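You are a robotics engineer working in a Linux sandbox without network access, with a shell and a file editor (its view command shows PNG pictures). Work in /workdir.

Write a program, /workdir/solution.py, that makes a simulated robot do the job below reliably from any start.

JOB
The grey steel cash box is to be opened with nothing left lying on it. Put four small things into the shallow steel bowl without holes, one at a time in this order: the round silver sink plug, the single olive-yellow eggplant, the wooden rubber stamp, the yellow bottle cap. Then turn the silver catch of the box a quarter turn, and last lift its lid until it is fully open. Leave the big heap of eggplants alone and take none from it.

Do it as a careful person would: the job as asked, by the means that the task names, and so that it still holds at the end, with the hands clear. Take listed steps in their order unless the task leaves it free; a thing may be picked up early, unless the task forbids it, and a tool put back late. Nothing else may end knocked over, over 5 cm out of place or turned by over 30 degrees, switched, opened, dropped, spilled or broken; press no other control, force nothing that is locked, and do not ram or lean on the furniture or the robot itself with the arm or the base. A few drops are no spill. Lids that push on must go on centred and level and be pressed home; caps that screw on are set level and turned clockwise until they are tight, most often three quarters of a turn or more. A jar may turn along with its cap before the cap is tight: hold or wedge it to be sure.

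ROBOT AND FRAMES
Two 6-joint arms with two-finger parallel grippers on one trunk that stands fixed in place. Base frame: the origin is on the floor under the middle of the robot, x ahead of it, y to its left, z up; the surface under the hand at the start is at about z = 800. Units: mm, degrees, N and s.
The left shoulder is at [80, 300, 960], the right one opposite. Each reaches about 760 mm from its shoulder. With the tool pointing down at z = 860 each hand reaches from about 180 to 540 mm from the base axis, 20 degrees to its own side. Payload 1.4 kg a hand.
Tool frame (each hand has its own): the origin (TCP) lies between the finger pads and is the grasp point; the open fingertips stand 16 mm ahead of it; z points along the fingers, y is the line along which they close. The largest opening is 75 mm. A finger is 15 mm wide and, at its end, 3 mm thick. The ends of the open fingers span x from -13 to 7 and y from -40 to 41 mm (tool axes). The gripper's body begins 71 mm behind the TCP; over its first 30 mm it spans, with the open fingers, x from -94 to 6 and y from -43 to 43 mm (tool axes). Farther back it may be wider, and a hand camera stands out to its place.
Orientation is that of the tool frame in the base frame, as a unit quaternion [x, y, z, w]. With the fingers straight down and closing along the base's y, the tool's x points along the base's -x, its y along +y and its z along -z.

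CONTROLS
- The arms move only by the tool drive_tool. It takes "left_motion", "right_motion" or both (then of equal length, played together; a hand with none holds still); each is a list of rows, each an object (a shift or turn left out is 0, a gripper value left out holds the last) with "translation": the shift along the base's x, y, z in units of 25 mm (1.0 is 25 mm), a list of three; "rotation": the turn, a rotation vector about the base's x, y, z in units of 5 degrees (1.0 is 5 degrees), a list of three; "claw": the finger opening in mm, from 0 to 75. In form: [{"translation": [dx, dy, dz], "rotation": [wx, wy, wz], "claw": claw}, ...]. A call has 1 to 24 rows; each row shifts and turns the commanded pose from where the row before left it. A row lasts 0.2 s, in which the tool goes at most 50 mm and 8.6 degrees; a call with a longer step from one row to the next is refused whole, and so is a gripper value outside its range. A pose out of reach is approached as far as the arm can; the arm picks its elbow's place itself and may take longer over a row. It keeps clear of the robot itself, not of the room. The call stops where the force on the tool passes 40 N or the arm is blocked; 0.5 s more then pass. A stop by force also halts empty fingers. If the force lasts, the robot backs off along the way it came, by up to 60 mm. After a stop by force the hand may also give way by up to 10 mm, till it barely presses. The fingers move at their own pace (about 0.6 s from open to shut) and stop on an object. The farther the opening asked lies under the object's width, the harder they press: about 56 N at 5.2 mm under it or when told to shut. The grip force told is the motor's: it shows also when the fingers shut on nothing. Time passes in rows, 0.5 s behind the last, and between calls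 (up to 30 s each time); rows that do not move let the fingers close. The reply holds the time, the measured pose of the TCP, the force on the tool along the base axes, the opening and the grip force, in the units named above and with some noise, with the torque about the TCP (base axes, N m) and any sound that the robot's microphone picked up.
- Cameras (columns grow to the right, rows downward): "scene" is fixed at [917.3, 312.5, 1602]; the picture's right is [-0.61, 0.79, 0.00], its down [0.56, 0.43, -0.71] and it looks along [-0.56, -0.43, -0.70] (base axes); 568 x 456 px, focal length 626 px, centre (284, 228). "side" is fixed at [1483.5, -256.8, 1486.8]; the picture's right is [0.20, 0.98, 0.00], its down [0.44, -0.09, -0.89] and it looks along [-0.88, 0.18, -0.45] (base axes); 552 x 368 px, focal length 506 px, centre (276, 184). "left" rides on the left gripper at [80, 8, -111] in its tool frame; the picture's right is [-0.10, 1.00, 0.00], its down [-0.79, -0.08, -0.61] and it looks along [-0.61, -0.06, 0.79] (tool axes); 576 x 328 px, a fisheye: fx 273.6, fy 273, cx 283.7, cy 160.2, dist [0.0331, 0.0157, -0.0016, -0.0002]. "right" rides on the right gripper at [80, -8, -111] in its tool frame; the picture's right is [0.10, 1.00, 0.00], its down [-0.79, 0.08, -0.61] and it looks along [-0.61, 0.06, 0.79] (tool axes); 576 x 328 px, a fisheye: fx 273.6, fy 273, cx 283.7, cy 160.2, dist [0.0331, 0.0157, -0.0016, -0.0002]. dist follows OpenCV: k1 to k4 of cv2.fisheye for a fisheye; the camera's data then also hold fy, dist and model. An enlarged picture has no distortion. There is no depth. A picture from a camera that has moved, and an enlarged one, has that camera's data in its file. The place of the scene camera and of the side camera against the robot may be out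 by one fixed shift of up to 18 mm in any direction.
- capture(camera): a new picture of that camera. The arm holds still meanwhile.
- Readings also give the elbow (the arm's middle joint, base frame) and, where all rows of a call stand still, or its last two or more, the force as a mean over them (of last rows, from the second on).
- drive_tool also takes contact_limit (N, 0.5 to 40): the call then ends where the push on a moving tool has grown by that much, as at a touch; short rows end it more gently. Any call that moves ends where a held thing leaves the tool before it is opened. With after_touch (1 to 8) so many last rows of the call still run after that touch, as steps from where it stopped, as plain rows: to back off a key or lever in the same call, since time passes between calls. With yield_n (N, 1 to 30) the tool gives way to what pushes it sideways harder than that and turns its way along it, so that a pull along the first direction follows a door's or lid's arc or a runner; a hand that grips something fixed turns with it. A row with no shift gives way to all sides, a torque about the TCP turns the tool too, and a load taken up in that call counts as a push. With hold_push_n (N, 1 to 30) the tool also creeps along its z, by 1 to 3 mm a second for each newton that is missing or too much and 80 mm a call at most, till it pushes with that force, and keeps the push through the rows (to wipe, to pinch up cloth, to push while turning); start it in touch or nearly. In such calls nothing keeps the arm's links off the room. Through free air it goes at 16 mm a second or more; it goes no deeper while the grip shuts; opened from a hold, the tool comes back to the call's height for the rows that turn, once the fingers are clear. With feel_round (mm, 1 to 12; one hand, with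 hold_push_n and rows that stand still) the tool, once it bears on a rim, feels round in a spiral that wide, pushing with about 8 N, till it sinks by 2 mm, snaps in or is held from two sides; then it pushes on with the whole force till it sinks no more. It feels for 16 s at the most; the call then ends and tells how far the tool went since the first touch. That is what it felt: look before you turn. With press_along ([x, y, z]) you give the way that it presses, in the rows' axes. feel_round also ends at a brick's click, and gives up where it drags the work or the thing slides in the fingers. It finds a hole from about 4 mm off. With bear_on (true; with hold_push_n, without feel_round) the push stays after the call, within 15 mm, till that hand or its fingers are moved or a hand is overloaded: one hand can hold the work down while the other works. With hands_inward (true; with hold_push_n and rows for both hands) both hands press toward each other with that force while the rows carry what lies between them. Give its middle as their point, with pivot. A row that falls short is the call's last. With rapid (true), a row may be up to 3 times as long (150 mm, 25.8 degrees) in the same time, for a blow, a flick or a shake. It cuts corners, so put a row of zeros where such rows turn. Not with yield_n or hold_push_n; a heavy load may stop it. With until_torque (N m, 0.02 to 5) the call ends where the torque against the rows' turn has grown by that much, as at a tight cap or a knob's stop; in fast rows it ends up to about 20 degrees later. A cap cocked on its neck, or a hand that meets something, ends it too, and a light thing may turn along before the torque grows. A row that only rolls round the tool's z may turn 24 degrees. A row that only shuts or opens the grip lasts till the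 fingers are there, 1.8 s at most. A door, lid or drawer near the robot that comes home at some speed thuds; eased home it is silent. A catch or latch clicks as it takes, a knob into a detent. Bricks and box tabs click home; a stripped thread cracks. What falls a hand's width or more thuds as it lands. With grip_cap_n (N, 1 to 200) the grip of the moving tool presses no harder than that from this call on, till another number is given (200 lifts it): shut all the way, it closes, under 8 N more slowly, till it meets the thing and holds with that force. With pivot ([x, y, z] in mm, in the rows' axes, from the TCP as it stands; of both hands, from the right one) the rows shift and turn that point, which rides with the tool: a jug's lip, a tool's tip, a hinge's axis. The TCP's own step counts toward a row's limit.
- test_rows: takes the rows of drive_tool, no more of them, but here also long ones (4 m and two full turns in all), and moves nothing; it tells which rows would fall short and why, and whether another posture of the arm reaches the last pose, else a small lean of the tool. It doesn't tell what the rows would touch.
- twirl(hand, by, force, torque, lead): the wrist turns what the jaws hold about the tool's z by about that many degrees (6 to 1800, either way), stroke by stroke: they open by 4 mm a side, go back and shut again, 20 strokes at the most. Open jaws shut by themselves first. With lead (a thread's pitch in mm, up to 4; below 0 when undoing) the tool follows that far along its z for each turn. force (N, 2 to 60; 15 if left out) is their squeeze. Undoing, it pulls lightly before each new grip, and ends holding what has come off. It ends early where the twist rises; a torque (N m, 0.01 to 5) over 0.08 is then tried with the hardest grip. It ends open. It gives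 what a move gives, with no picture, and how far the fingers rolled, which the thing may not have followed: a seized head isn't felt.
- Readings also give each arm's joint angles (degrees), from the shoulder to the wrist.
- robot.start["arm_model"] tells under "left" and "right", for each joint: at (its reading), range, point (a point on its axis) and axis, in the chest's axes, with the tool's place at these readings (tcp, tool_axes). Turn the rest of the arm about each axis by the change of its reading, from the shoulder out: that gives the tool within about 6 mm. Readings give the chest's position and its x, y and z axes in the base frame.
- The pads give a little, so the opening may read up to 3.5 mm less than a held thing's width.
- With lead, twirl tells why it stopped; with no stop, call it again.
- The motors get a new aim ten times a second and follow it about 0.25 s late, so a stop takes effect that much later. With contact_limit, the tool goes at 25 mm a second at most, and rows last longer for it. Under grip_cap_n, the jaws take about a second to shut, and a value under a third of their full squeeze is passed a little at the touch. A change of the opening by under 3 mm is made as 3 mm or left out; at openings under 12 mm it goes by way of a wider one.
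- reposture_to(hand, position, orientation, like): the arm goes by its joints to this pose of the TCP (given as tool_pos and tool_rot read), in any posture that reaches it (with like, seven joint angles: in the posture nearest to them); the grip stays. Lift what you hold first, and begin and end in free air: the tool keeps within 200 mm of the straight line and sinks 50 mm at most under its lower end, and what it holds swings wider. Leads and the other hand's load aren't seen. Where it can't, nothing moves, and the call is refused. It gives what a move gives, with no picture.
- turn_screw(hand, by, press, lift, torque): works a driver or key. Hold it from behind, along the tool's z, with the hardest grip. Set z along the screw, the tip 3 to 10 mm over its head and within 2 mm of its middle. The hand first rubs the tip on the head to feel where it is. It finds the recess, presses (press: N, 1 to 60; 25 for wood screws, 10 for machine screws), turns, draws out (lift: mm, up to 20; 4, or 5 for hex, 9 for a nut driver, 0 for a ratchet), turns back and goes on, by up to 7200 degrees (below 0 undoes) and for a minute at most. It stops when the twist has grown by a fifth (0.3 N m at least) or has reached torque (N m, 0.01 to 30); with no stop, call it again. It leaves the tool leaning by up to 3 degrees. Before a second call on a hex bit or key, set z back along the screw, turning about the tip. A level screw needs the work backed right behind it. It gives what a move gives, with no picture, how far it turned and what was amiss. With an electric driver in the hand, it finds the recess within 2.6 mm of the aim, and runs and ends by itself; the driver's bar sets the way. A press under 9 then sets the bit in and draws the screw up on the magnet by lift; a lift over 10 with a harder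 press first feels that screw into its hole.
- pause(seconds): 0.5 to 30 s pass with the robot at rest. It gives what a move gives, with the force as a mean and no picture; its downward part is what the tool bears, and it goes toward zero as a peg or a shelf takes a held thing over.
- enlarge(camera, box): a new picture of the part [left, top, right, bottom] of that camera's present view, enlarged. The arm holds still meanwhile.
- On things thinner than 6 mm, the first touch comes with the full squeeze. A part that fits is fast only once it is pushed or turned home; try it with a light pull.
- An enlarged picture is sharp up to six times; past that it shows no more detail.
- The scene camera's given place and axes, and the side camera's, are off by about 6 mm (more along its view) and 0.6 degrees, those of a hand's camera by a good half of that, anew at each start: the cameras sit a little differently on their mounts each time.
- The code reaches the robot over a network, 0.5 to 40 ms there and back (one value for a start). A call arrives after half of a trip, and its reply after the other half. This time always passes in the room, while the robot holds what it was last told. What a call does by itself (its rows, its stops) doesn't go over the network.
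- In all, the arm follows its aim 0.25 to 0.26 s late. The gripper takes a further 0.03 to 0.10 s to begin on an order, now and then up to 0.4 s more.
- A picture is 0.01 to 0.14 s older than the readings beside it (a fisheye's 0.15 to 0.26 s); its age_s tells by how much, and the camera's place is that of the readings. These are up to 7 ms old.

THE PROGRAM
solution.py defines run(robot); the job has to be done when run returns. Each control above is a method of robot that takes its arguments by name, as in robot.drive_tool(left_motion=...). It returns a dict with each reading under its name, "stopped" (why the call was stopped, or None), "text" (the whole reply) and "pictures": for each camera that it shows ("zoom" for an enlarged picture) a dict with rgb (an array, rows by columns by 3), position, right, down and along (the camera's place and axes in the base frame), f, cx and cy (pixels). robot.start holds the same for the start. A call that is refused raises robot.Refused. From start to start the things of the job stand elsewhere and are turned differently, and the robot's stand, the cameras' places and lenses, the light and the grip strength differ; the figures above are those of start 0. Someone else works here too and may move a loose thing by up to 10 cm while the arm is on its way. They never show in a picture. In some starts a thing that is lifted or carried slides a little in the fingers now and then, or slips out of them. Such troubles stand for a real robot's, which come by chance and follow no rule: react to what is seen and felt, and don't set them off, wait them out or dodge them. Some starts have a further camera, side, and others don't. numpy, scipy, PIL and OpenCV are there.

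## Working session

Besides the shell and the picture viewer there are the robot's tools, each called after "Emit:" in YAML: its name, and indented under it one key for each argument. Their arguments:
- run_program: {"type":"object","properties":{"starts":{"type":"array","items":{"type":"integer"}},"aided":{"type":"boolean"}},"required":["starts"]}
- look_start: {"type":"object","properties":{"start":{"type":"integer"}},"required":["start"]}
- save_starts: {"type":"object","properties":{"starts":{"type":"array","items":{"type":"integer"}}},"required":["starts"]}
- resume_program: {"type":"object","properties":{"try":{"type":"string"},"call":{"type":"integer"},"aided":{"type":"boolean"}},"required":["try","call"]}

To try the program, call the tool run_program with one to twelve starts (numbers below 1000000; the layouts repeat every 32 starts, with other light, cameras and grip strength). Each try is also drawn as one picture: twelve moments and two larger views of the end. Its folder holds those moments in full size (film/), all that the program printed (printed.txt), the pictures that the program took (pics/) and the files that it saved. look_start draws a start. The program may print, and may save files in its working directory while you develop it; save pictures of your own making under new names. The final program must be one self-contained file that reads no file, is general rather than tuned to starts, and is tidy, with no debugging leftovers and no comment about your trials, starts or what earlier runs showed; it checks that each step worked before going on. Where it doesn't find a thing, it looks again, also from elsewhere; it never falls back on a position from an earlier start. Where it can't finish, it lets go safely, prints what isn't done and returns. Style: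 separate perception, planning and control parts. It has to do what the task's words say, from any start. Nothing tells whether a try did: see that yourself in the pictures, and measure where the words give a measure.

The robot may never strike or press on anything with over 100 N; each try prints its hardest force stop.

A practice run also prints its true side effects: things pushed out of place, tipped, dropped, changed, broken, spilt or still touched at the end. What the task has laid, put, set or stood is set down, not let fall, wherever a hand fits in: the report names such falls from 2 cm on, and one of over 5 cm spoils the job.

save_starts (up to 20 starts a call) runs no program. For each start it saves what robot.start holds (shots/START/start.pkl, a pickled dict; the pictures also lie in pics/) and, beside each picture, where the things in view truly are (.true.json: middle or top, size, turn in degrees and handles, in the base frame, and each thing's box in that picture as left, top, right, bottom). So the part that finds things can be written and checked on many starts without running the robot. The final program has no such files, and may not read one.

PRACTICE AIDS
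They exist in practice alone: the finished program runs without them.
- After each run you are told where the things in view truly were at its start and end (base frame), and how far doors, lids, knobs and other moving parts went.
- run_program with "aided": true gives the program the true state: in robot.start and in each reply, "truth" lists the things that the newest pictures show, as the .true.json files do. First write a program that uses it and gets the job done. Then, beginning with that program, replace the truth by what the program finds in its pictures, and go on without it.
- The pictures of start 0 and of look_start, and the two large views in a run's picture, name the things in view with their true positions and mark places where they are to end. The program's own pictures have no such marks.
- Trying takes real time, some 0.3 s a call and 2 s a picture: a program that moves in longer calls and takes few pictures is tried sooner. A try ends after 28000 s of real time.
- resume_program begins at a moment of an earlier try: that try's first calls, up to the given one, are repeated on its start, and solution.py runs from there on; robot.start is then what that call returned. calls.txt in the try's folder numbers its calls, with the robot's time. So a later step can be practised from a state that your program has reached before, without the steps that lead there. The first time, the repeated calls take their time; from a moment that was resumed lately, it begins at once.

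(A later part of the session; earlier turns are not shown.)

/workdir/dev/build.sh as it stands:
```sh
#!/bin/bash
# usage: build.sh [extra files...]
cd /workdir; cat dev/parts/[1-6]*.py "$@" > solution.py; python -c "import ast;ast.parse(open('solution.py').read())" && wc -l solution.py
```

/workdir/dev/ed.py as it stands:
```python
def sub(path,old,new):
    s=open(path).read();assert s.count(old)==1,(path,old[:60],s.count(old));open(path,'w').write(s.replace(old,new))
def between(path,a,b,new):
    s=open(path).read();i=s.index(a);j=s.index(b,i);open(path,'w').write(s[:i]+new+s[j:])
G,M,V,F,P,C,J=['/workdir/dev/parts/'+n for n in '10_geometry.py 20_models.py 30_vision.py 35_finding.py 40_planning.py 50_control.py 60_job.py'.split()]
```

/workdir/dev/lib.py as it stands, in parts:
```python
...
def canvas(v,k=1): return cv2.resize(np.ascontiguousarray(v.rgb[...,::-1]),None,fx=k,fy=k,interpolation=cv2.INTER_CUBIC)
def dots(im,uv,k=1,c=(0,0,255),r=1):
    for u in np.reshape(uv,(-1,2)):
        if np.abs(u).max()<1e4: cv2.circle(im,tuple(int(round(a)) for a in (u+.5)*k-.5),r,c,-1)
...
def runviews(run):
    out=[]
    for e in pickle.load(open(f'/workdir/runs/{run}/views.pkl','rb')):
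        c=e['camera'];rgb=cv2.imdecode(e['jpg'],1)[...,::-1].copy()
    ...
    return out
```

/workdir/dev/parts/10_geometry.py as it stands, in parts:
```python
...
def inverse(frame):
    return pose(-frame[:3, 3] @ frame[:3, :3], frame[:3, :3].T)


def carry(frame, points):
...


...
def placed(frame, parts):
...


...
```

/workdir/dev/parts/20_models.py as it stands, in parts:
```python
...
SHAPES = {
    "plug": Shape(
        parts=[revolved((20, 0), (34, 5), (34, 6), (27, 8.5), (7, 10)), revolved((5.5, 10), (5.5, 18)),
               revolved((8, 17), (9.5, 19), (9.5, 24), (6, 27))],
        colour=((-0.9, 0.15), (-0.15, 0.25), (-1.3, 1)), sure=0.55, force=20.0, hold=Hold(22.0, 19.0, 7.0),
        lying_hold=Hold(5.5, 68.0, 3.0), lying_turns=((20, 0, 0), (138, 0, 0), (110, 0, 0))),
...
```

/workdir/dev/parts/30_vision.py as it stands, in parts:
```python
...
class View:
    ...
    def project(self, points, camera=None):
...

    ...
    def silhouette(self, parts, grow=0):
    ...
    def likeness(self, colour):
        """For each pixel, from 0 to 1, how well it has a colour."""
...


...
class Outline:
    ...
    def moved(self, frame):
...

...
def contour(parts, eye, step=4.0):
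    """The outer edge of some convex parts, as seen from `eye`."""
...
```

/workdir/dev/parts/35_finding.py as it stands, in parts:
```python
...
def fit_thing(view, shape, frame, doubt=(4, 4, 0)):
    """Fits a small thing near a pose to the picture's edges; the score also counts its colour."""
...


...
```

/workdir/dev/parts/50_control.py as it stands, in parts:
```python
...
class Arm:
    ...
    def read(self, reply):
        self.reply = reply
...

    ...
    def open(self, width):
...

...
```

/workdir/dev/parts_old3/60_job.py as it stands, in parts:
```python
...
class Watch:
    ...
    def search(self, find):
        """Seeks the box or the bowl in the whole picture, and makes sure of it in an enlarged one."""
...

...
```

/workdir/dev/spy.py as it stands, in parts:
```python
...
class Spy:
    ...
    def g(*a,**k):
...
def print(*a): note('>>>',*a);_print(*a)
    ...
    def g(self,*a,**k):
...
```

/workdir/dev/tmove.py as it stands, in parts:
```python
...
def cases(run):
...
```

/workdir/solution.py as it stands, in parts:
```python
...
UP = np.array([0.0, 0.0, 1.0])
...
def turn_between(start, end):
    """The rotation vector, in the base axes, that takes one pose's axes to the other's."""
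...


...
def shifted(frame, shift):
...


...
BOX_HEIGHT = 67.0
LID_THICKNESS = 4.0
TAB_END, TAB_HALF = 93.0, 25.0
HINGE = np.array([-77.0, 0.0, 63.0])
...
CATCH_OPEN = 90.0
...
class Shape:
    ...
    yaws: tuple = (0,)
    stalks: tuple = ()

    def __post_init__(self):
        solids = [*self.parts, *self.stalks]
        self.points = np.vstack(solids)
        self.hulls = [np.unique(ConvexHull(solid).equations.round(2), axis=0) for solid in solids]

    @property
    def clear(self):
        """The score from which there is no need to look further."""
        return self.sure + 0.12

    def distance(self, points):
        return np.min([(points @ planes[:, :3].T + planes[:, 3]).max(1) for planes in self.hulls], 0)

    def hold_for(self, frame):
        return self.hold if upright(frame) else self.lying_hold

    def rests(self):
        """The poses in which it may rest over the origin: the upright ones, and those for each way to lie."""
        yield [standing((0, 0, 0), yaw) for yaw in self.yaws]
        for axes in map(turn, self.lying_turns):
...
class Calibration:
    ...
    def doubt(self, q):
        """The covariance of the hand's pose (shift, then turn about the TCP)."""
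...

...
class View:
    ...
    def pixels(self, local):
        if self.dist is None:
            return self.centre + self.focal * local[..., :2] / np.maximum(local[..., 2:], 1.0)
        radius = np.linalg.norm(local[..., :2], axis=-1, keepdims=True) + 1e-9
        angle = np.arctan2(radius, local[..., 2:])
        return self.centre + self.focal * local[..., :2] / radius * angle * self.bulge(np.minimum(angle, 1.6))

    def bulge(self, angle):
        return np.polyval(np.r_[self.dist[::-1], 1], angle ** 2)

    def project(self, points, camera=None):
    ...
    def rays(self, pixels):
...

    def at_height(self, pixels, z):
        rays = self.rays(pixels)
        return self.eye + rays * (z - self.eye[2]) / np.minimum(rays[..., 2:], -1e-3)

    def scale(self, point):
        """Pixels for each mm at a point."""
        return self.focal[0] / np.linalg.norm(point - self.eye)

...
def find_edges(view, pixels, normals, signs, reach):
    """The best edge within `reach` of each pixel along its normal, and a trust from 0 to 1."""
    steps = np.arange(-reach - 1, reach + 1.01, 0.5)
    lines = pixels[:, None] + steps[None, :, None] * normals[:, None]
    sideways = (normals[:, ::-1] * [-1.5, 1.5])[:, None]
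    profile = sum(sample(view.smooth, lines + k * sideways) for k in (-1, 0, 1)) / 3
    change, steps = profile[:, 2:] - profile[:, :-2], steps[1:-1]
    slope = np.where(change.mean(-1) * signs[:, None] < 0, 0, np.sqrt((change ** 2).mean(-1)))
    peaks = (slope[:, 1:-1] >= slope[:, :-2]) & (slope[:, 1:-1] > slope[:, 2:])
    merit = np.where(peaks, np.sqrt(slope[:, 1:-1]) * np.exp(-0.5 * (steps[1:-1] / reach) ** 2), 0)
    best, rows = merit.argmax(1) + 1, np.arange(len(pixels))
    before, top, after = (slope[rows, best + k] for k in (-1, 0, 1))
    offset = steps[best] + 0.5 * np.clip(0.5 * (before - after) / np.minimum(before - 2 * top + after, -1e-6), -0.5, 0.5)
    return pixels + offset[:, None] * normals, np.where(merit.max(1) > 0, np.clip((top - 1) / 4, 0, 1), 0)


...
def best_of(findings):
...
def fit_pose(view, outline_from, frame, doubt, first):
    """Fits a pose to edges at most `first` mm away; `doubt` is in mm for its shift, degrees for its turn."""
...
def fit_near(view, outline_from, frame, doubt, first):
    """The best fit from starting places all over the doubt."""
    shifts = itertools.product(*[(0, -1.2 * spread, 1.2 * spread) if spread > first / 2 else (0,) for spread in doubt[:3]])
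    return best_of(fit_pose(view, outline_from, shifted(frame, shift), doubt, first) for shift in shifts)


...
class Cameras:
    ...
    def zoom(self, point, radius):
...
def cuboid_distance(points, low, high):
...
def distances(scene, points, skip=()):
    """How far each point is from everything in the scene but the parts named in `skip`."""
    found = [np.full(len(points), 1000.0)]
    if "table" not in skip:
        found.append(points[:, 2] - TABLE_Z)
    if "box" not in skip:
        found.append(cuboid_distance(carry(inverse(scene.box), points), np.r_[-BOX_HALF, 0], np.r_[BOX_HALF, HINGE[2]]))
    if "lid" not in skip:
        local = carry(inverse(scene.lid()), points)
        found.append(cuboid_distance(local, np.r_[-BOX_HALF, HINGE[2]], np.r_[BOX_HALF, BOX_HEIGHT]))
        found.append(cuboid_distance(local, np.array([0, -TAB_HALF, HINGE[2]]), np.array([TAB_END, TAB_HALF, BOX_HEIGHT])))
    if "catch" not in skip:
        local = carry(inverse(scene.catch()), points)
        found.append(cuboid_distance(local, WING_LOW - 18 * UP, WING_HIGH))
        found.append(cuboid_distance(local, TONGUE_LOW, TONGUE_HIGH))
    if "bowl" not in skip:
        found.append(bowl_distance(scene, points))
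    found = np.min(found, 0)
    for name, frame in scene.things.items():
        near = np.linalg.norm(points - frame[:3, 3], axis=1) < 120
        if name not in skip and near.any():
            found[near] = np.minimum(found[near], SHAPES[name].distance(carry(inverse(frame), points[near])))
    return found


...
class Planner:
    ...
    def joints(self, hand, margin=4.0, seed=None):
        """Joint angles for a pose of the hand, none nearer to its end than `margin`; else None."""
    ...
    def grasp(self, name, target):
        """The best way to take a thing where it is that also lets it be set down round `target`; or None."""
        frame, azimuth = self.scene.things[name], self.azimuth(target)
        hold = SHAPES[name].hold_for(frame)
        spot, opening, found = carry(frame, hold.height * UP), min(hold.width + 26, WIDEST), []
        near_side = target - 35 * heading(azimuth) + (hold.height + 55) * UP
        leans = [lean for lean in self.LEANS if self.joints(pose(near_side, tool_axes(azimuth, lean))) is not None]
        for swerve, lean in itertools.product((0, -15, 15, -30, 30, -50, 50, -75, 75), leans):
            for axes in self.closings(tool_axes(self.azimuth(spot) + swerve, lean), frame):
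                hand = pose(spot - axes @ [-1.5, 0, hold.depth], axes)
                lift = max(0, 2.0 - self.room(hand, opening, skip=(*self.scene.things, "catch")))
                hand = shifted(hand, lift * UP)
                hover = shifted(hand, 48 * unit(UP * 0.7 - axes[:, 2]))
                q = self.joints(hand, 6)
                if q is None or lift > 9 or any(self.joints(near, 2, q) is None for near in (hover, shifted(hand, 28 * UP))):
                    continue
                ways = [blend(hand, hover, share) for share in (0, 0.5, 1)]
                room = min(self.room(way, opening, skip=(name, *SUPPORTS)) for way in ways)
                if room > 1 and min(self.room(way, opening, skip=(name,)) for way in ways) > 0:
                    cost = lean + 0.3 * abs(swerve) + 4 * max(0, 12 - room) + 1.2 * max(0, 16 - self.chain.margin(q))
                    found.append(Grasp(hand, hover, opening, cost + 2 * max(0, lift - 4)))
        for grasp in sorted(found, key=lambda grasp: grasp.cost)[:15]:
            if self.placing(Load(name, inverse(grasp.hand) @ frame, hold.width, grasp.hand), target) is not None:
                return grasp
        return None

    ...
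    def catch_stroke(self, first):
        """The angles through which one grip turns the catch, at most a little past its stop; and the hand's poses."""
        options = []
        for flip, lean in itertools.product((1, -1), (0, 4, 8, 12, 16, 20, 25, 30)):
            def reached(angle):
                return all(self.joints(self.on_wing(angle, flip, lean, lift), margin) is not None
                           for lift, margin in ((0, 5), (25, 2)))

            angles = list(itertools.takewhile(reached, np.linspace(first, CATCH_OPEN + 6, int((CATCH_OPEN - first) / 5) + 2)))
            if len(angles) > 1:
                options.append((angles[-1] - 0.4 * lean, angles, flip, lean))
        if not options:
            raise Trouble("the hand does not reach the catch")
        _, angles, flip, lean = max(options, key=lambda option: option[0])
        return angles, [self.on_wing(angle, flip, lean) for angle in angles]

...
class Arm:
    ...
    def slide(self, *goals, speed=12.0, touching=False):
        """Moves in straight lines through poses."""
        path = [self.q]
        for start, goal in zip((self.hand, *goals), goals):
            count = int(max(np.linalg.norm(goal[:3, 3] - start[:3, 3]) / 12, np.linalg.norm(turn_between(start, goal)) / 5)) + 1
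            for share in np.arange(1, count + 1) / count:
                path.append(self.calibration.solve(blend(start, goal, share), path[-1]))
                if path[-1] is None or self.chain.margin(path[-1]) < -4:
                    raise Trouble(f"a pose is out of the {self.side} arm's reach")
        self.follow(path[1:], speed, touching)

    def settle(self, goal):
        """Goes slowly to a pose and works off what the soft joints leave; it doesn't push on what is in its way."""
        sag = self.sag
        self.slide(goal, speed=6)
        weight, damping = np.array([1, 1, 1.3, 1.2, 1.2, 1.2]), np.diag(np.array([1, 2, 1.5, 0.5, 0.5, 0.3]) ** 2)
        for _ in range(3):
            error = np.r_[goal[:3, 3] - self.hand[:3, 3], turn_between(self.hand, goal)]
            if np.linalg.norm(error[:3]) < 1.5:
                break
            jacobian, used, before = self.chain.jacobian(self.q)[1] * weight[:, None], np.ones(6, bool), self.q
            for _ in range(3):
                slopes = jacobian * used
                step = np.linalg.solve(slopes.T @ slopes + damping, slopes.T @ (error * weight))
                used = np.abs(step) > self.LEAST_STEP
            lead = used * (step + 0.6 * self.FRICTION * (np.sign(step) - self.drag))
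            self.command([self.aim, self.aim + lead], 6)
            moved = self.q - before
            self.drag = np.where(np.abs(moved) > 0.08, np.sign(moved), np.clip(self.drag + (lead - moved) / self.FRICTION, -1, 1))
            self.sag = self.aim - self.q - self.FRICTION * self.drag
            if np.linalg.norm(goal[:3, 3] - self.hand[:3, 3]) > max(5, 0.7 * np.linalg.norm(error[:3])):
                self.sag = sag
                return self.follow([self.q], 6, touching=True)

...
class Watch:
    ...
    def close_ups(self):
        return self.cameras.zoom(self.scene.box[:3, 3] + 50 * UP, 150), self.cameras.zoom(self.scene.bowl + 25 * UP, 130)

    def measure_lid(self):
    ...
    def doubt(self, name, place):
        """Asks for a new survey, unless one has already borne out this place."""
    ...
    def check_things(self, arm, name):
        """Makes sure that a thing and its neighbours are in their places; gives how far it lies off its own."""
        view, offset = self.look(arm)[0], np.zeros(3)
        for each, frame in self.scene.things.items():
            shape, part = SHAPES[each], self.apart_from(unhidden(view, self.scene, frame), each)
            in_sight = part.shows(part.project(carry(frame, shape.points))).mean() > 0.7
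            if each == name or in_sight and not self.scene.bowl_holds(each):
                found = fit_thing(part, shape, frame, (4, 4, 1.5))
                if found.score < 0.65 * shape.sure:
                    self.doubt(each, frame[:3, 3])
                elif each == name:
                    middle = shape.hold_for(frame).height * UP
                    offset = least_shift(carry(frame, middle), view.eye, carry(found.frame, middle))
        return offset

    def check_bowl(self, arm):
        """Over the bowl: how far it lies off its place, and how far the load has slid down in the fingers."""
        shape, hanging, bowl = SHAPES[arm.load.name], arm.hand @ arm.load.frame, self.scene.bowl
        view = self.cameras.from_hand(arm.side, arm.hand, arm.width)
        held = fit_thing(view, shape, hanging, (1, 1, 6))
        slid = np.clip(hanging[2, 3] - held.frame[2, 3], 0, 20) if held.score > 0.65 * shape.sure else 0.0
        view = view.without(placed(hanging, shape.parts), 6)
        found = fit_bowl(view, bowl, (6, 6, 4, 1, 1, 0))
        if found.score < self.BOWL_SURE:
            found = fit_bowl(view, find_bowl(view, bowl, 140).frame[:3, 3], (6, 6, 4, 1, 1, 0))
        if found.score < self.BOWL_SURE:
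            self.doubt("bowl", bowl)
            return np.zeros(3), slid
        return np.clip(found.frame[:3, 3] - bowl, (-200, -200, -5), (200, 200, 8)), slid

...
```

```bash
cd /workdir; cat > /tmp/nb.py <<'EOF'
import re,glob,collections,numpy as np
S=collections.defaultdict(list)
for f in sorted(glob.glob('/workdir/runs/01[69]*/log.txt')):
    lines=open(f).read().split('\n')
    for i,l in enumerate(lines):
        m=re.search(r'check_things (\w+) (\w+)$',l)
        if m and l.startswith('['):
            for k in lines[i+1:i+8]:
                if k.startswith('[') or '<=' in k: break
                mm=re.search(r'fit_thing v(\d+) (\w+) \[(.*?)\] .*=> \[(.*?)\] yaw (\S+) up (\S+) s (\S+)',k)
                if mm: S[mm[2],mm[2]==m[2]].append((float(mm[7]),f.split('/')[3][4:],mm[1]))
for k in sorted(S): print(k,len(S[k]),sorted(S[k])[:9])
EOF
python /tmp/nb.py
```

```text
('cap', False) 28 [(0.44, 'start131', '16'), (0.58, 'start151', '22'), (0.59, 'start1026', '12'), (0.61, 'start1017', '12'), (0.61, 'start1024', '12'), (0.61, 'start153', '12'), (0.62, 'start143', '12'), (0.63, 'start1017', '17'), (0.63, 'start1023', '17')]
('cap', True) 23 [(0.3, 'start1025', '24'), (0.3, 'start131', '24'), (0.31, 'start1022', '26'), (0.31, 'start1027', '26'), (0.31, 'start145', '24'), (0.41, 'start1026', '24'), (0.45, 'start1016', '24'), (0.46, 'start149', '24'), (0.46, 'start151', '32')]
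('eggplant', False) 17 [(0.75, 'start145', '12'), (0.76, 'start1016', '12'), (0.78, 'start1022', '12'), (0.78, 'start131', '12'), (0.78, 'start151', '18'), (0.79, 'start151', '14'), (0.8, 'start1018', '12'), (0.8, 'start1027', '12'), (0.8, 'start149', '12')]
('eggplant', True) 23 [(0.55, 'start151', '22'), (0.57, 'start131', '16'), (0.58, 'start1027', '16'), (0.58, 'start149', '16'), (0.59, 'start1025', '16'), (0.59, 'start153', '16'), (0.62, 'start1016', '16'), (0.63, 'start1026', '16'), (0.64, 'start1022', '16')]
('plug', True) 26 [(0.29, 'start1023', '12'), (0.78, 'start1016', '12'), (0.78, 'start153', '12'), (0.79, 'start1024', '12'), (0.8, 'start1025', '12'), (0.8, 'start1026', '12'), (0.83, 'start1023', '17'), (0.88, 'start1017', '12'), (0.88, 'start151', '18')]
('stamp', False) 43 [(0.47, 'start153', '16'), (0.48, 'start1026', '16'), (0.48, 'start141', '16'), (0.49, 'start1024', '16'), (0.51, 'start1016', '12'), (0.51, 'start1016', '16'), (0.52, 'start1022', '16'), (0.52, 'start1025', '12'), (0.52, 'start147', '16')]
('stamp', True) 23 [(0.5, 'start1016', '20'), (0.5, 'start151', '26'), (0.51, 'start1024', '22'), (0.51, 'start141', '21'), (0.52, 'start1022', '22'), (0.54, 'start1018', '20'), (0.54, 'start1026', '20'), (0.54, 'start153', '20'), (0.57, 'start131', '20')]
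```

```bash
cd /workdir; cat > /tmp/capv.py <<'EOF'
import sys;sys.argv=['x']
exec(open('/workdir/dev/tmove.py').read().split("if __name__")[0])
ims=[]
for run in ('019_start1025','019_start1022','019_start1027','019_start1016'):
    views=runviews(run)
    for n,name,things,box in cases(run):
        if name=='cap':
            v=views[n];g=fit_thing(v,SHAPES[name],things[name][0],(4,4,1.5));im=canvas(v,4)
            dots(im,v.project(contour(SHAPES[name].parts,carry(inverse(g.frame),v.eye)).moved(g.frame).points),4,r=2)
            c=(v.project(g.frame[:3,3])*4).astype(int);ims.append(im[c[1]-150:c[1]+150,c[0]-150:c[0]+150])
            ins=v.silhouette(placed(g.frame,SHAPES[name].parts))&v.free
            print(run,g.score,v.likeness(SHAPES[name].colour)[ins].mean(),v.white,np.median(v.smooth[ins],0))
cv2.imwrite('/tmp/capv.png',np.hstack(ims))
EOF
python /tmp/capv.py
```

```text
019_start1025 0.30437906407253323 0.32981098 [146.6 162.2 169.3] [135.2 129.5  78.9]
019_start1022 0.3093158851891498 0.32490182 [189.3 192.9 185.6] [163.3 145.6  77.7]
019_start1027 0.30661415540142506 0.33278793 [219.4 211.1 195.8] [193.9 165.2  87.6]
019_start1016 0.45051022007427177 0.4592866 [162.3 167.3 153.4] [135.9 123.5  60.6]
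```

View /tmp/capv.png

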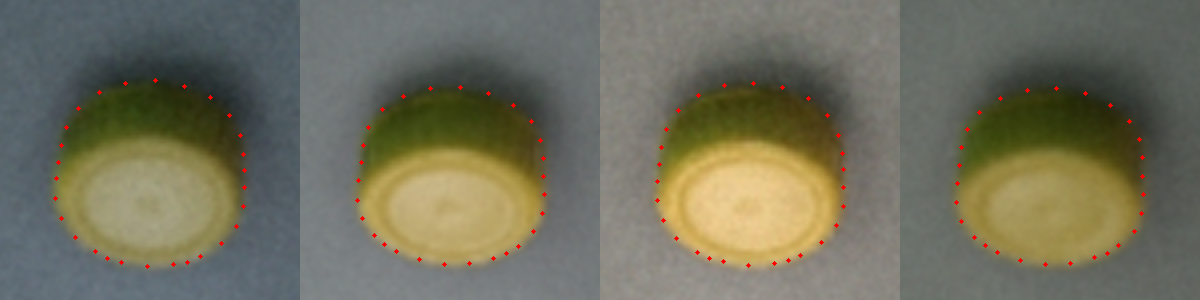

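```bash
cd /workdir; cp -r dev/parts dev/parts_old4; cat > /tmp/e.py <<'EOF'
exec(open('/workdir/dev/ed.py').read())
sub(J,'''                if found.score < 0.65 * shape.sure:
                    self.doubt(each, frame[:3, 3])
                elif each == name:
''','''                if found.score < 0.9 * shape.sure:
                    self.doubt(each, frame[:3, 3])
                if each == name and found.score > shape.faint:
''')
sub(J,'if held.score > 0.65 * shape.sure else 0.0','if held.score > shape.faint else 0.0')
sub(M,'''    def distance(self, points):
        return np.min([(points @ planes''','''    @property
    def faint(self):
        """The score that is enough where the thing is known to be."""
        return 0.65 * self.sure

    def distance(self, points):
        return np.min([(points @ planes''')
EOF
python /tmp/e.py; dev/build.sh; awk 'length>120{print FILENAME": "FNR": "length}' dev/parts/*.py
cat > /tmp/unused.py <<'EOF'
import ast,re,collections
src=open('/workdir/solution.py').read();t=ast.parse(src)
names=set()
for n in ast.walk(t):
    if isinstance(n,(ast.FunctionDef,ast.ClassDef)): names.add(n.name)
    if isinstance(n,ast.Name) and isinstance(n.ctx,ast.Store): names.add(n.id)
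    if isinstance(n,ast.Attribute) and isinstance(n.ctx,ast.Store): names.add(n.attr)
    if isinstance(n,ast.alias): names.add(n.asname or n.name)
loads=collections.Counter()
for n in ast.walk(t):
    if isinstance(n,ast.Name) and isinstance(n.ctx,ast.Load): loads[n.id]+=1
    if isinstance(n,ast.Attribute) and isinstance(n.ctx,ast.Load): loads[n.attr]+=1
print('never loaded',[n for n in names if not loads[n]])
for f in ast.walk(t):
    if isinstance(f,ast.FunctionDef):
        st={n.id for n in ast.walk(f) if isinstance(n,ast.Name) and isinstance(n.ctx,ast.Store)}|{a.arg for a in f.args.args}
        ld={n.id for n in ast.walk(f) if isinstance(n,ast.Name) and isinstance(n.ctx,ast.Load)}
        if st-ld-{'_','self'}: print(f.name,st-ld-{'_','self'})
import builtins
defined=names|set(dir(builtins))|{a.arg for f in ast.walk(t) if isinstance(f,(ast.FunctionDef,ast.Lambda)) for a in f.args.args+([f.args.vararg] if f.args.vararg else [])+([f.args.kwarg] if f.args.kwarg else [])+f.args.kwonlyargs}|{h.name for h in ast.walk(t) if isinstance(h,ast.ExceptHandler)}
print('undefined',{n.id for n in ast.walk(t) if isinstance(n,ast.Name) and n.id not in defined})
EOF
python /tmp/unused.py
```

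```text
1756 solution.py
dev/parts/30_vision.py: 143: 121
dev/parts/35_finding.py: 62: 123
dev/parts/40_planning.py: 32: 123
dev/parts/40_planning.py: 174: 125
dev/parts/40_planning.py: 264: 126
dev/parts/50_control.py: 84: 128
dev/parts/50_control.py: 108: 130
dev/parts/60_job.py: 68: 121
never loaded ['at_height', 'LID_THICKNESS', '__init__', '_', '__post_init__']
undefined set()
```

```bash
cd /workdir; cat > /tmp/e.py <<'EOF'
exec(open('/workdir/dev/ed.py').read())
sub(M,'LID_THICKNESS = 4.0\n','')
between(V,'    def at_height(self','    def scale(self','')
sub(V,'''    offset = steps[best] + 0.5 * np.clip(0.5 * (before - after) / np.minimum(before - 2 * top + after, -1e-6), -0.5, 0.5)
''','''    vertex = 0.5 * (before - after) / np.minimum(before - 2 * top + after, -1e-6)
    offset = steps[best] + 0.5 * np.clip(vertex, -0.5, 0.5)
''')
sub(F,'''    shifts = itertools.product(*[(0, -1.2 * spread, 1.2 * spread) if spread > first / 2 else (0,) for spread in doubt[:3]])
    return best_of(fit_pose(view, outline_from, shifted(frame, shift), doubt, first) for shift in shifts)
''','''    marks = [(0, -1.2 * spread, 1.2 * spread) if spread > first / 2 else (0,) for spread in doubt[:3]]
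    return best_of(fit_pose(view, outline_from, shifted(frame, shift), doubt, first)
                   for shift in itertools.product(*marks))
''')
sub(P,'''cuboid_distance(local, np.array([0, -TAB_HALF, HINGE[2]]), np.array([TAB_END, TAB_HALF, BOX_HEIGHT])))''',
 '''cuboid_distance(local, np.r_[0, -TAB_HALF, HINGE[2]], np.r_[TAB_END, TAB_HALF, BOX_HEIGHT]))''')
sub(P,'''                q = self.joints(hand, 6)
                if q is None or lift > 9 or any(self.joints(near, 2, q) is None for near in (hover, shifted(hand, 28 * UP))):
''','''                q, above = self.joints(hand, 6), (hover, shifted(hand, 28 * UP))
                if q is None or lift > 9 or any(self.joints(near, 2, q) is None for near in above):
''')
sub(P,'''        options = []
        for flip, lean in itertools.product((1, -1), (0, 4''','''        wanted, options = np.linspace(first, CATCH_OPEN + 6, int((CATCH_OPEN - first) / 5) + 2), []
        for flip, lean in itertools.product((1, -1), (0, 4''')
sub(P,'''itertools.takewhile(reached, np.linspace(first, CATCH_OPEN + 6, int((CATCH_OPEN - first) / 5) + 2)))''','''itertools.takewhile(reached, wanted))''')
sub(C,'''            count = int(max(np.linalg.norm(goal[:3, 3] - start[:3, 3]) / 12, np.linalg.norm(turn_between(start, goal)) / 5)) + 1
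''','''            length, angle = np.linalg.norm(goal[:3, 3] - start[:3, 3]), np.linalg.norm(turn_between(start, goal))
            count = int(max(length / 12, angle / 5)) + 1
''')
sub(C,'''            self.drag = np.where(np.abs(moved) > 0.08, np.sign(moved), np.clip(self.drag + (lead - moved) / self.FRICTION, -1, 1))
''','''            stuck = np.clip(self.drag + (lead - moved) / self.FRICTION, -1, 1)
            self.drag = np.where(np.abs(moved) > 0.08, np.sign(moved), stuck)
''')
sub(J,'''        return self.cameras.zoom(self.scene.box[:3, 3] + 50 * UP, 150), self.cameras.zoom(self.scene.bowl + 25 * UP, 130)
''','''        zoom = self.cameras.zoom
        return zoom(self.scene.box[:3, 3] + 50 * UP, 150), zoom(self.scene.bowl + 25 * UP, 130)
''')
EOF
python /tmp/e.py; dev/build.sh; awk 'length>120{print FILENAME": "FNR": "length}' dev/parts/*.py; python /tmp/unused.py; grep -n "rays(" solution.py
```

```text
1756 solution.py
never loaded ['rays', '_', '__init__', '__post_init__']
undefined set()
448:    def rays(self, pixels):
```

```bash
cd /workdir; cat > /tmp/e.py <<'EOF'
exec(open('/workdir/dev/ed.py').read())
between(V,'    def rays(self','    def scale(self','')
sub(V,'''        return self.centre + self.focal * local[..., :2] / radius * angle * self.bulge(np.minimum(angle, 1.6))

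    def bulge(self, angle):
        return np.polyval(np.r_[self.dist[::-1], 1], angle ** 2)
''','''        bulge = np.polyval(np.r_[self.dist[::-1], 1], np.minimum(angle, 1.6) ** 2)
        return self.centre + self.focal * local[..., :2] / radius * angle * bulge
''')
EOF
python /tmp/e.py; dev/build.sh; python /tmp/unused.py; diff <(cat dev/parts_old4/*.py) solution.py; grep -n -i -E "trial|start [0-9]|debug|todo|open\(['\"]|pickle|truth" solution.py; python -c "import solution"; rm -rf __pycache__
```

```text
1744 solution.py
never loaded ['__post_init__', '_', '__init__']
undefined set()
132d131
< LID_THICKNESS = 4.0
196a196,200
>     @property
>     def faint(self):
>         """The score that is enough where the thing is known to be."""
>         return 0.65 * self.sure
> 
436,439c440,441
<         return self.centre + self.focal * local[..., :2] / radius * angle * self.bulge(np.minimum(angle, 1.6))
< 
<     def bulge(self, angle):
<         return np.polyval(np.r_[self.dist[::-1], 1], angle ** 2)
---
>         bulge = np.polyval(np.r_[self.dist[::-1], 1], np.minimum(angle, 1.6) ** 2)
>         return self.centre + self.focal * local[..., :2] / radius * angle * bulge
444,457d445
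<     def rays(self, pixels):
<         plane = (np.asarray(pixels, float) - self.centre) / self.focal
<         depth = np.ones_like(plane[..., :1])
<         if self.dist is not None:
<             radius = angle = np.linalg.norm(plane, axis=-1, keepdims=True) + 1e-9
<             for _ in range(8):
<                 angle = radius / self.bulge(angle)
<             plane, depth = plane / radius * np.sin(angle), np.cos(angle)
<         return unit(np.concatenate([plane, depth], -1) @ self.camera[:3, :3].T)
< 
<     def at_height(self, pixels, z):
<         rays = self.rays(pixels)
<         return self.eye + rays * (z - self.eye[2]) / np.minimum(rays[..., 2:], -1e-3)
< 
548c536,537
<     offset = steps[best] + 0.5 * np.clip(0.5 * (before - after) / np.minimum(before - 2 * top + after, -1e-6), -0.5, 0.5)
---
>     vertex = 0.5 * (before - after) / np.minimum(before - 2 * top + after, -1e-6)
>     offset = steps[best] + 0.5 * np.clip(vertex, -0.5, 0.5)
762,763c751,753
<     shifts = itertools.product(*[(0, -1.2 * spread, 1.2 * spread) if spread > first / 2 else (0,) for spread in doubt[:3]])
<     return best_of(fit_pose(view, outline_from, shifted(frame, shift), doubt, first) for shift in shifts)
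---
>     marks = [(0, -1.2 * spread, 1.2 * spread) if spread > first / 2 else (0,) for spread in doubt[:3]]
>     return best_of(fit_pose(view, outline_from, shifted(frame, shift), doubt, first)
>                    for shift in itertools.product(*marks))
948c938
<         found.append(cuboid_distance(local, np.array([0, -TAB_HALF, HINGE[2]]), np.array([TAB_END, TAB_HALF, BOX_HEIGHT])))
---
>         found.append(cuboid_distance(local, np.r_[0, -TAB_HALF, HINGE[2]], np.r_[TAB_END, TAB_HALF, BOX_HEIGHT]))
1089,1090c1079,1080
<                 q = self.joints(hand, 6)
<                 if q is None or lift > 9 or any(self.joints(near, 2, q) is None for near in (hover, shifted(hand, 28 * UP))):
---
>                 q, above = self.joints(hand, 6), (hover, shifted(hand, 28 * UP))
>                 if q is None or lift > 9 or any(self.joints(near, 2, q) is None for near in above):
1174c1164
<         options = []
---
>         wanted, options = np.linspace(first, CATCH_OPEN + 6, int((CATCH_OPEN - first) / 5) + 2), []
1180c1170
<             angles = list(itertools.takewhile(reached, np.linspace(first, CATCH_OPEN + 6, int((CATCH_OPEN - first) / 5) + 2)))
---
>             angles = list(itertools.takewhile(reached, wanted))
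1296c1286,1287
<             count = int(max(np.linalg.norm(goal[:3, 3] - start[:3, 3]) / 12, np.linalg.norm(turn_between(start, goal)) / 5)) + 1
---
>             length, angle = np.linalg.norm(goal[:3, 3] - start[:3, 3]), np.linalg.norm(turn_between(start, goal))
>             count = int(max(length / 12, angle / 5)) + 1
1320c1311,1312
<             self.drag = np.where(np.abs(moved) > 0.08, np.sign(moved), np.clip(self.drag + (lead - moved) / self.FRICTION, -1, 1))
---
>             stuck = np.clip(self.drag + (lead - moved) / self.FRICTION, -1, 1)
>             self.drag = np.where(np.abs(moved) > 0.08, np.sign(moved), stuck)
1433c1425,1426
<         return self.cameras.zoom(self.scene.box[:3, 3] + 50 * UP, 150), self.cameras.zoom(self.scene.bowl + 25 * UP, 130)
---
>         zoom = self.cameras.zoom
>         return zoom(self.scene.box[:3, 3] + 50 * UP, 150), zoom(self.scene.bowl + 25 * UP, 130)
1536c1529
<                 if found.score < 0.65 * shape.sure:
---
>                 if found.score < 0.9 * shape.sure:
1538c1531
<                 elif each == name:
---
>                 if each == name and found.score > shape.faint:
1548c1541
<         slid = np.clip(hanging[2, 3] - held.frame[2, 3], 0, 20) if held.score > 0.65 * shape.sure else 0.0
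---
>         slid = np.clip(hanging[2, 3] - held.frame[2, 3], 0, 20) if held.score > shape.faint else 0.0
571:        def gaps(trial):
572:            return ((view.project(points, camera_at(trial)) - edges) * normals).sum(1)
```

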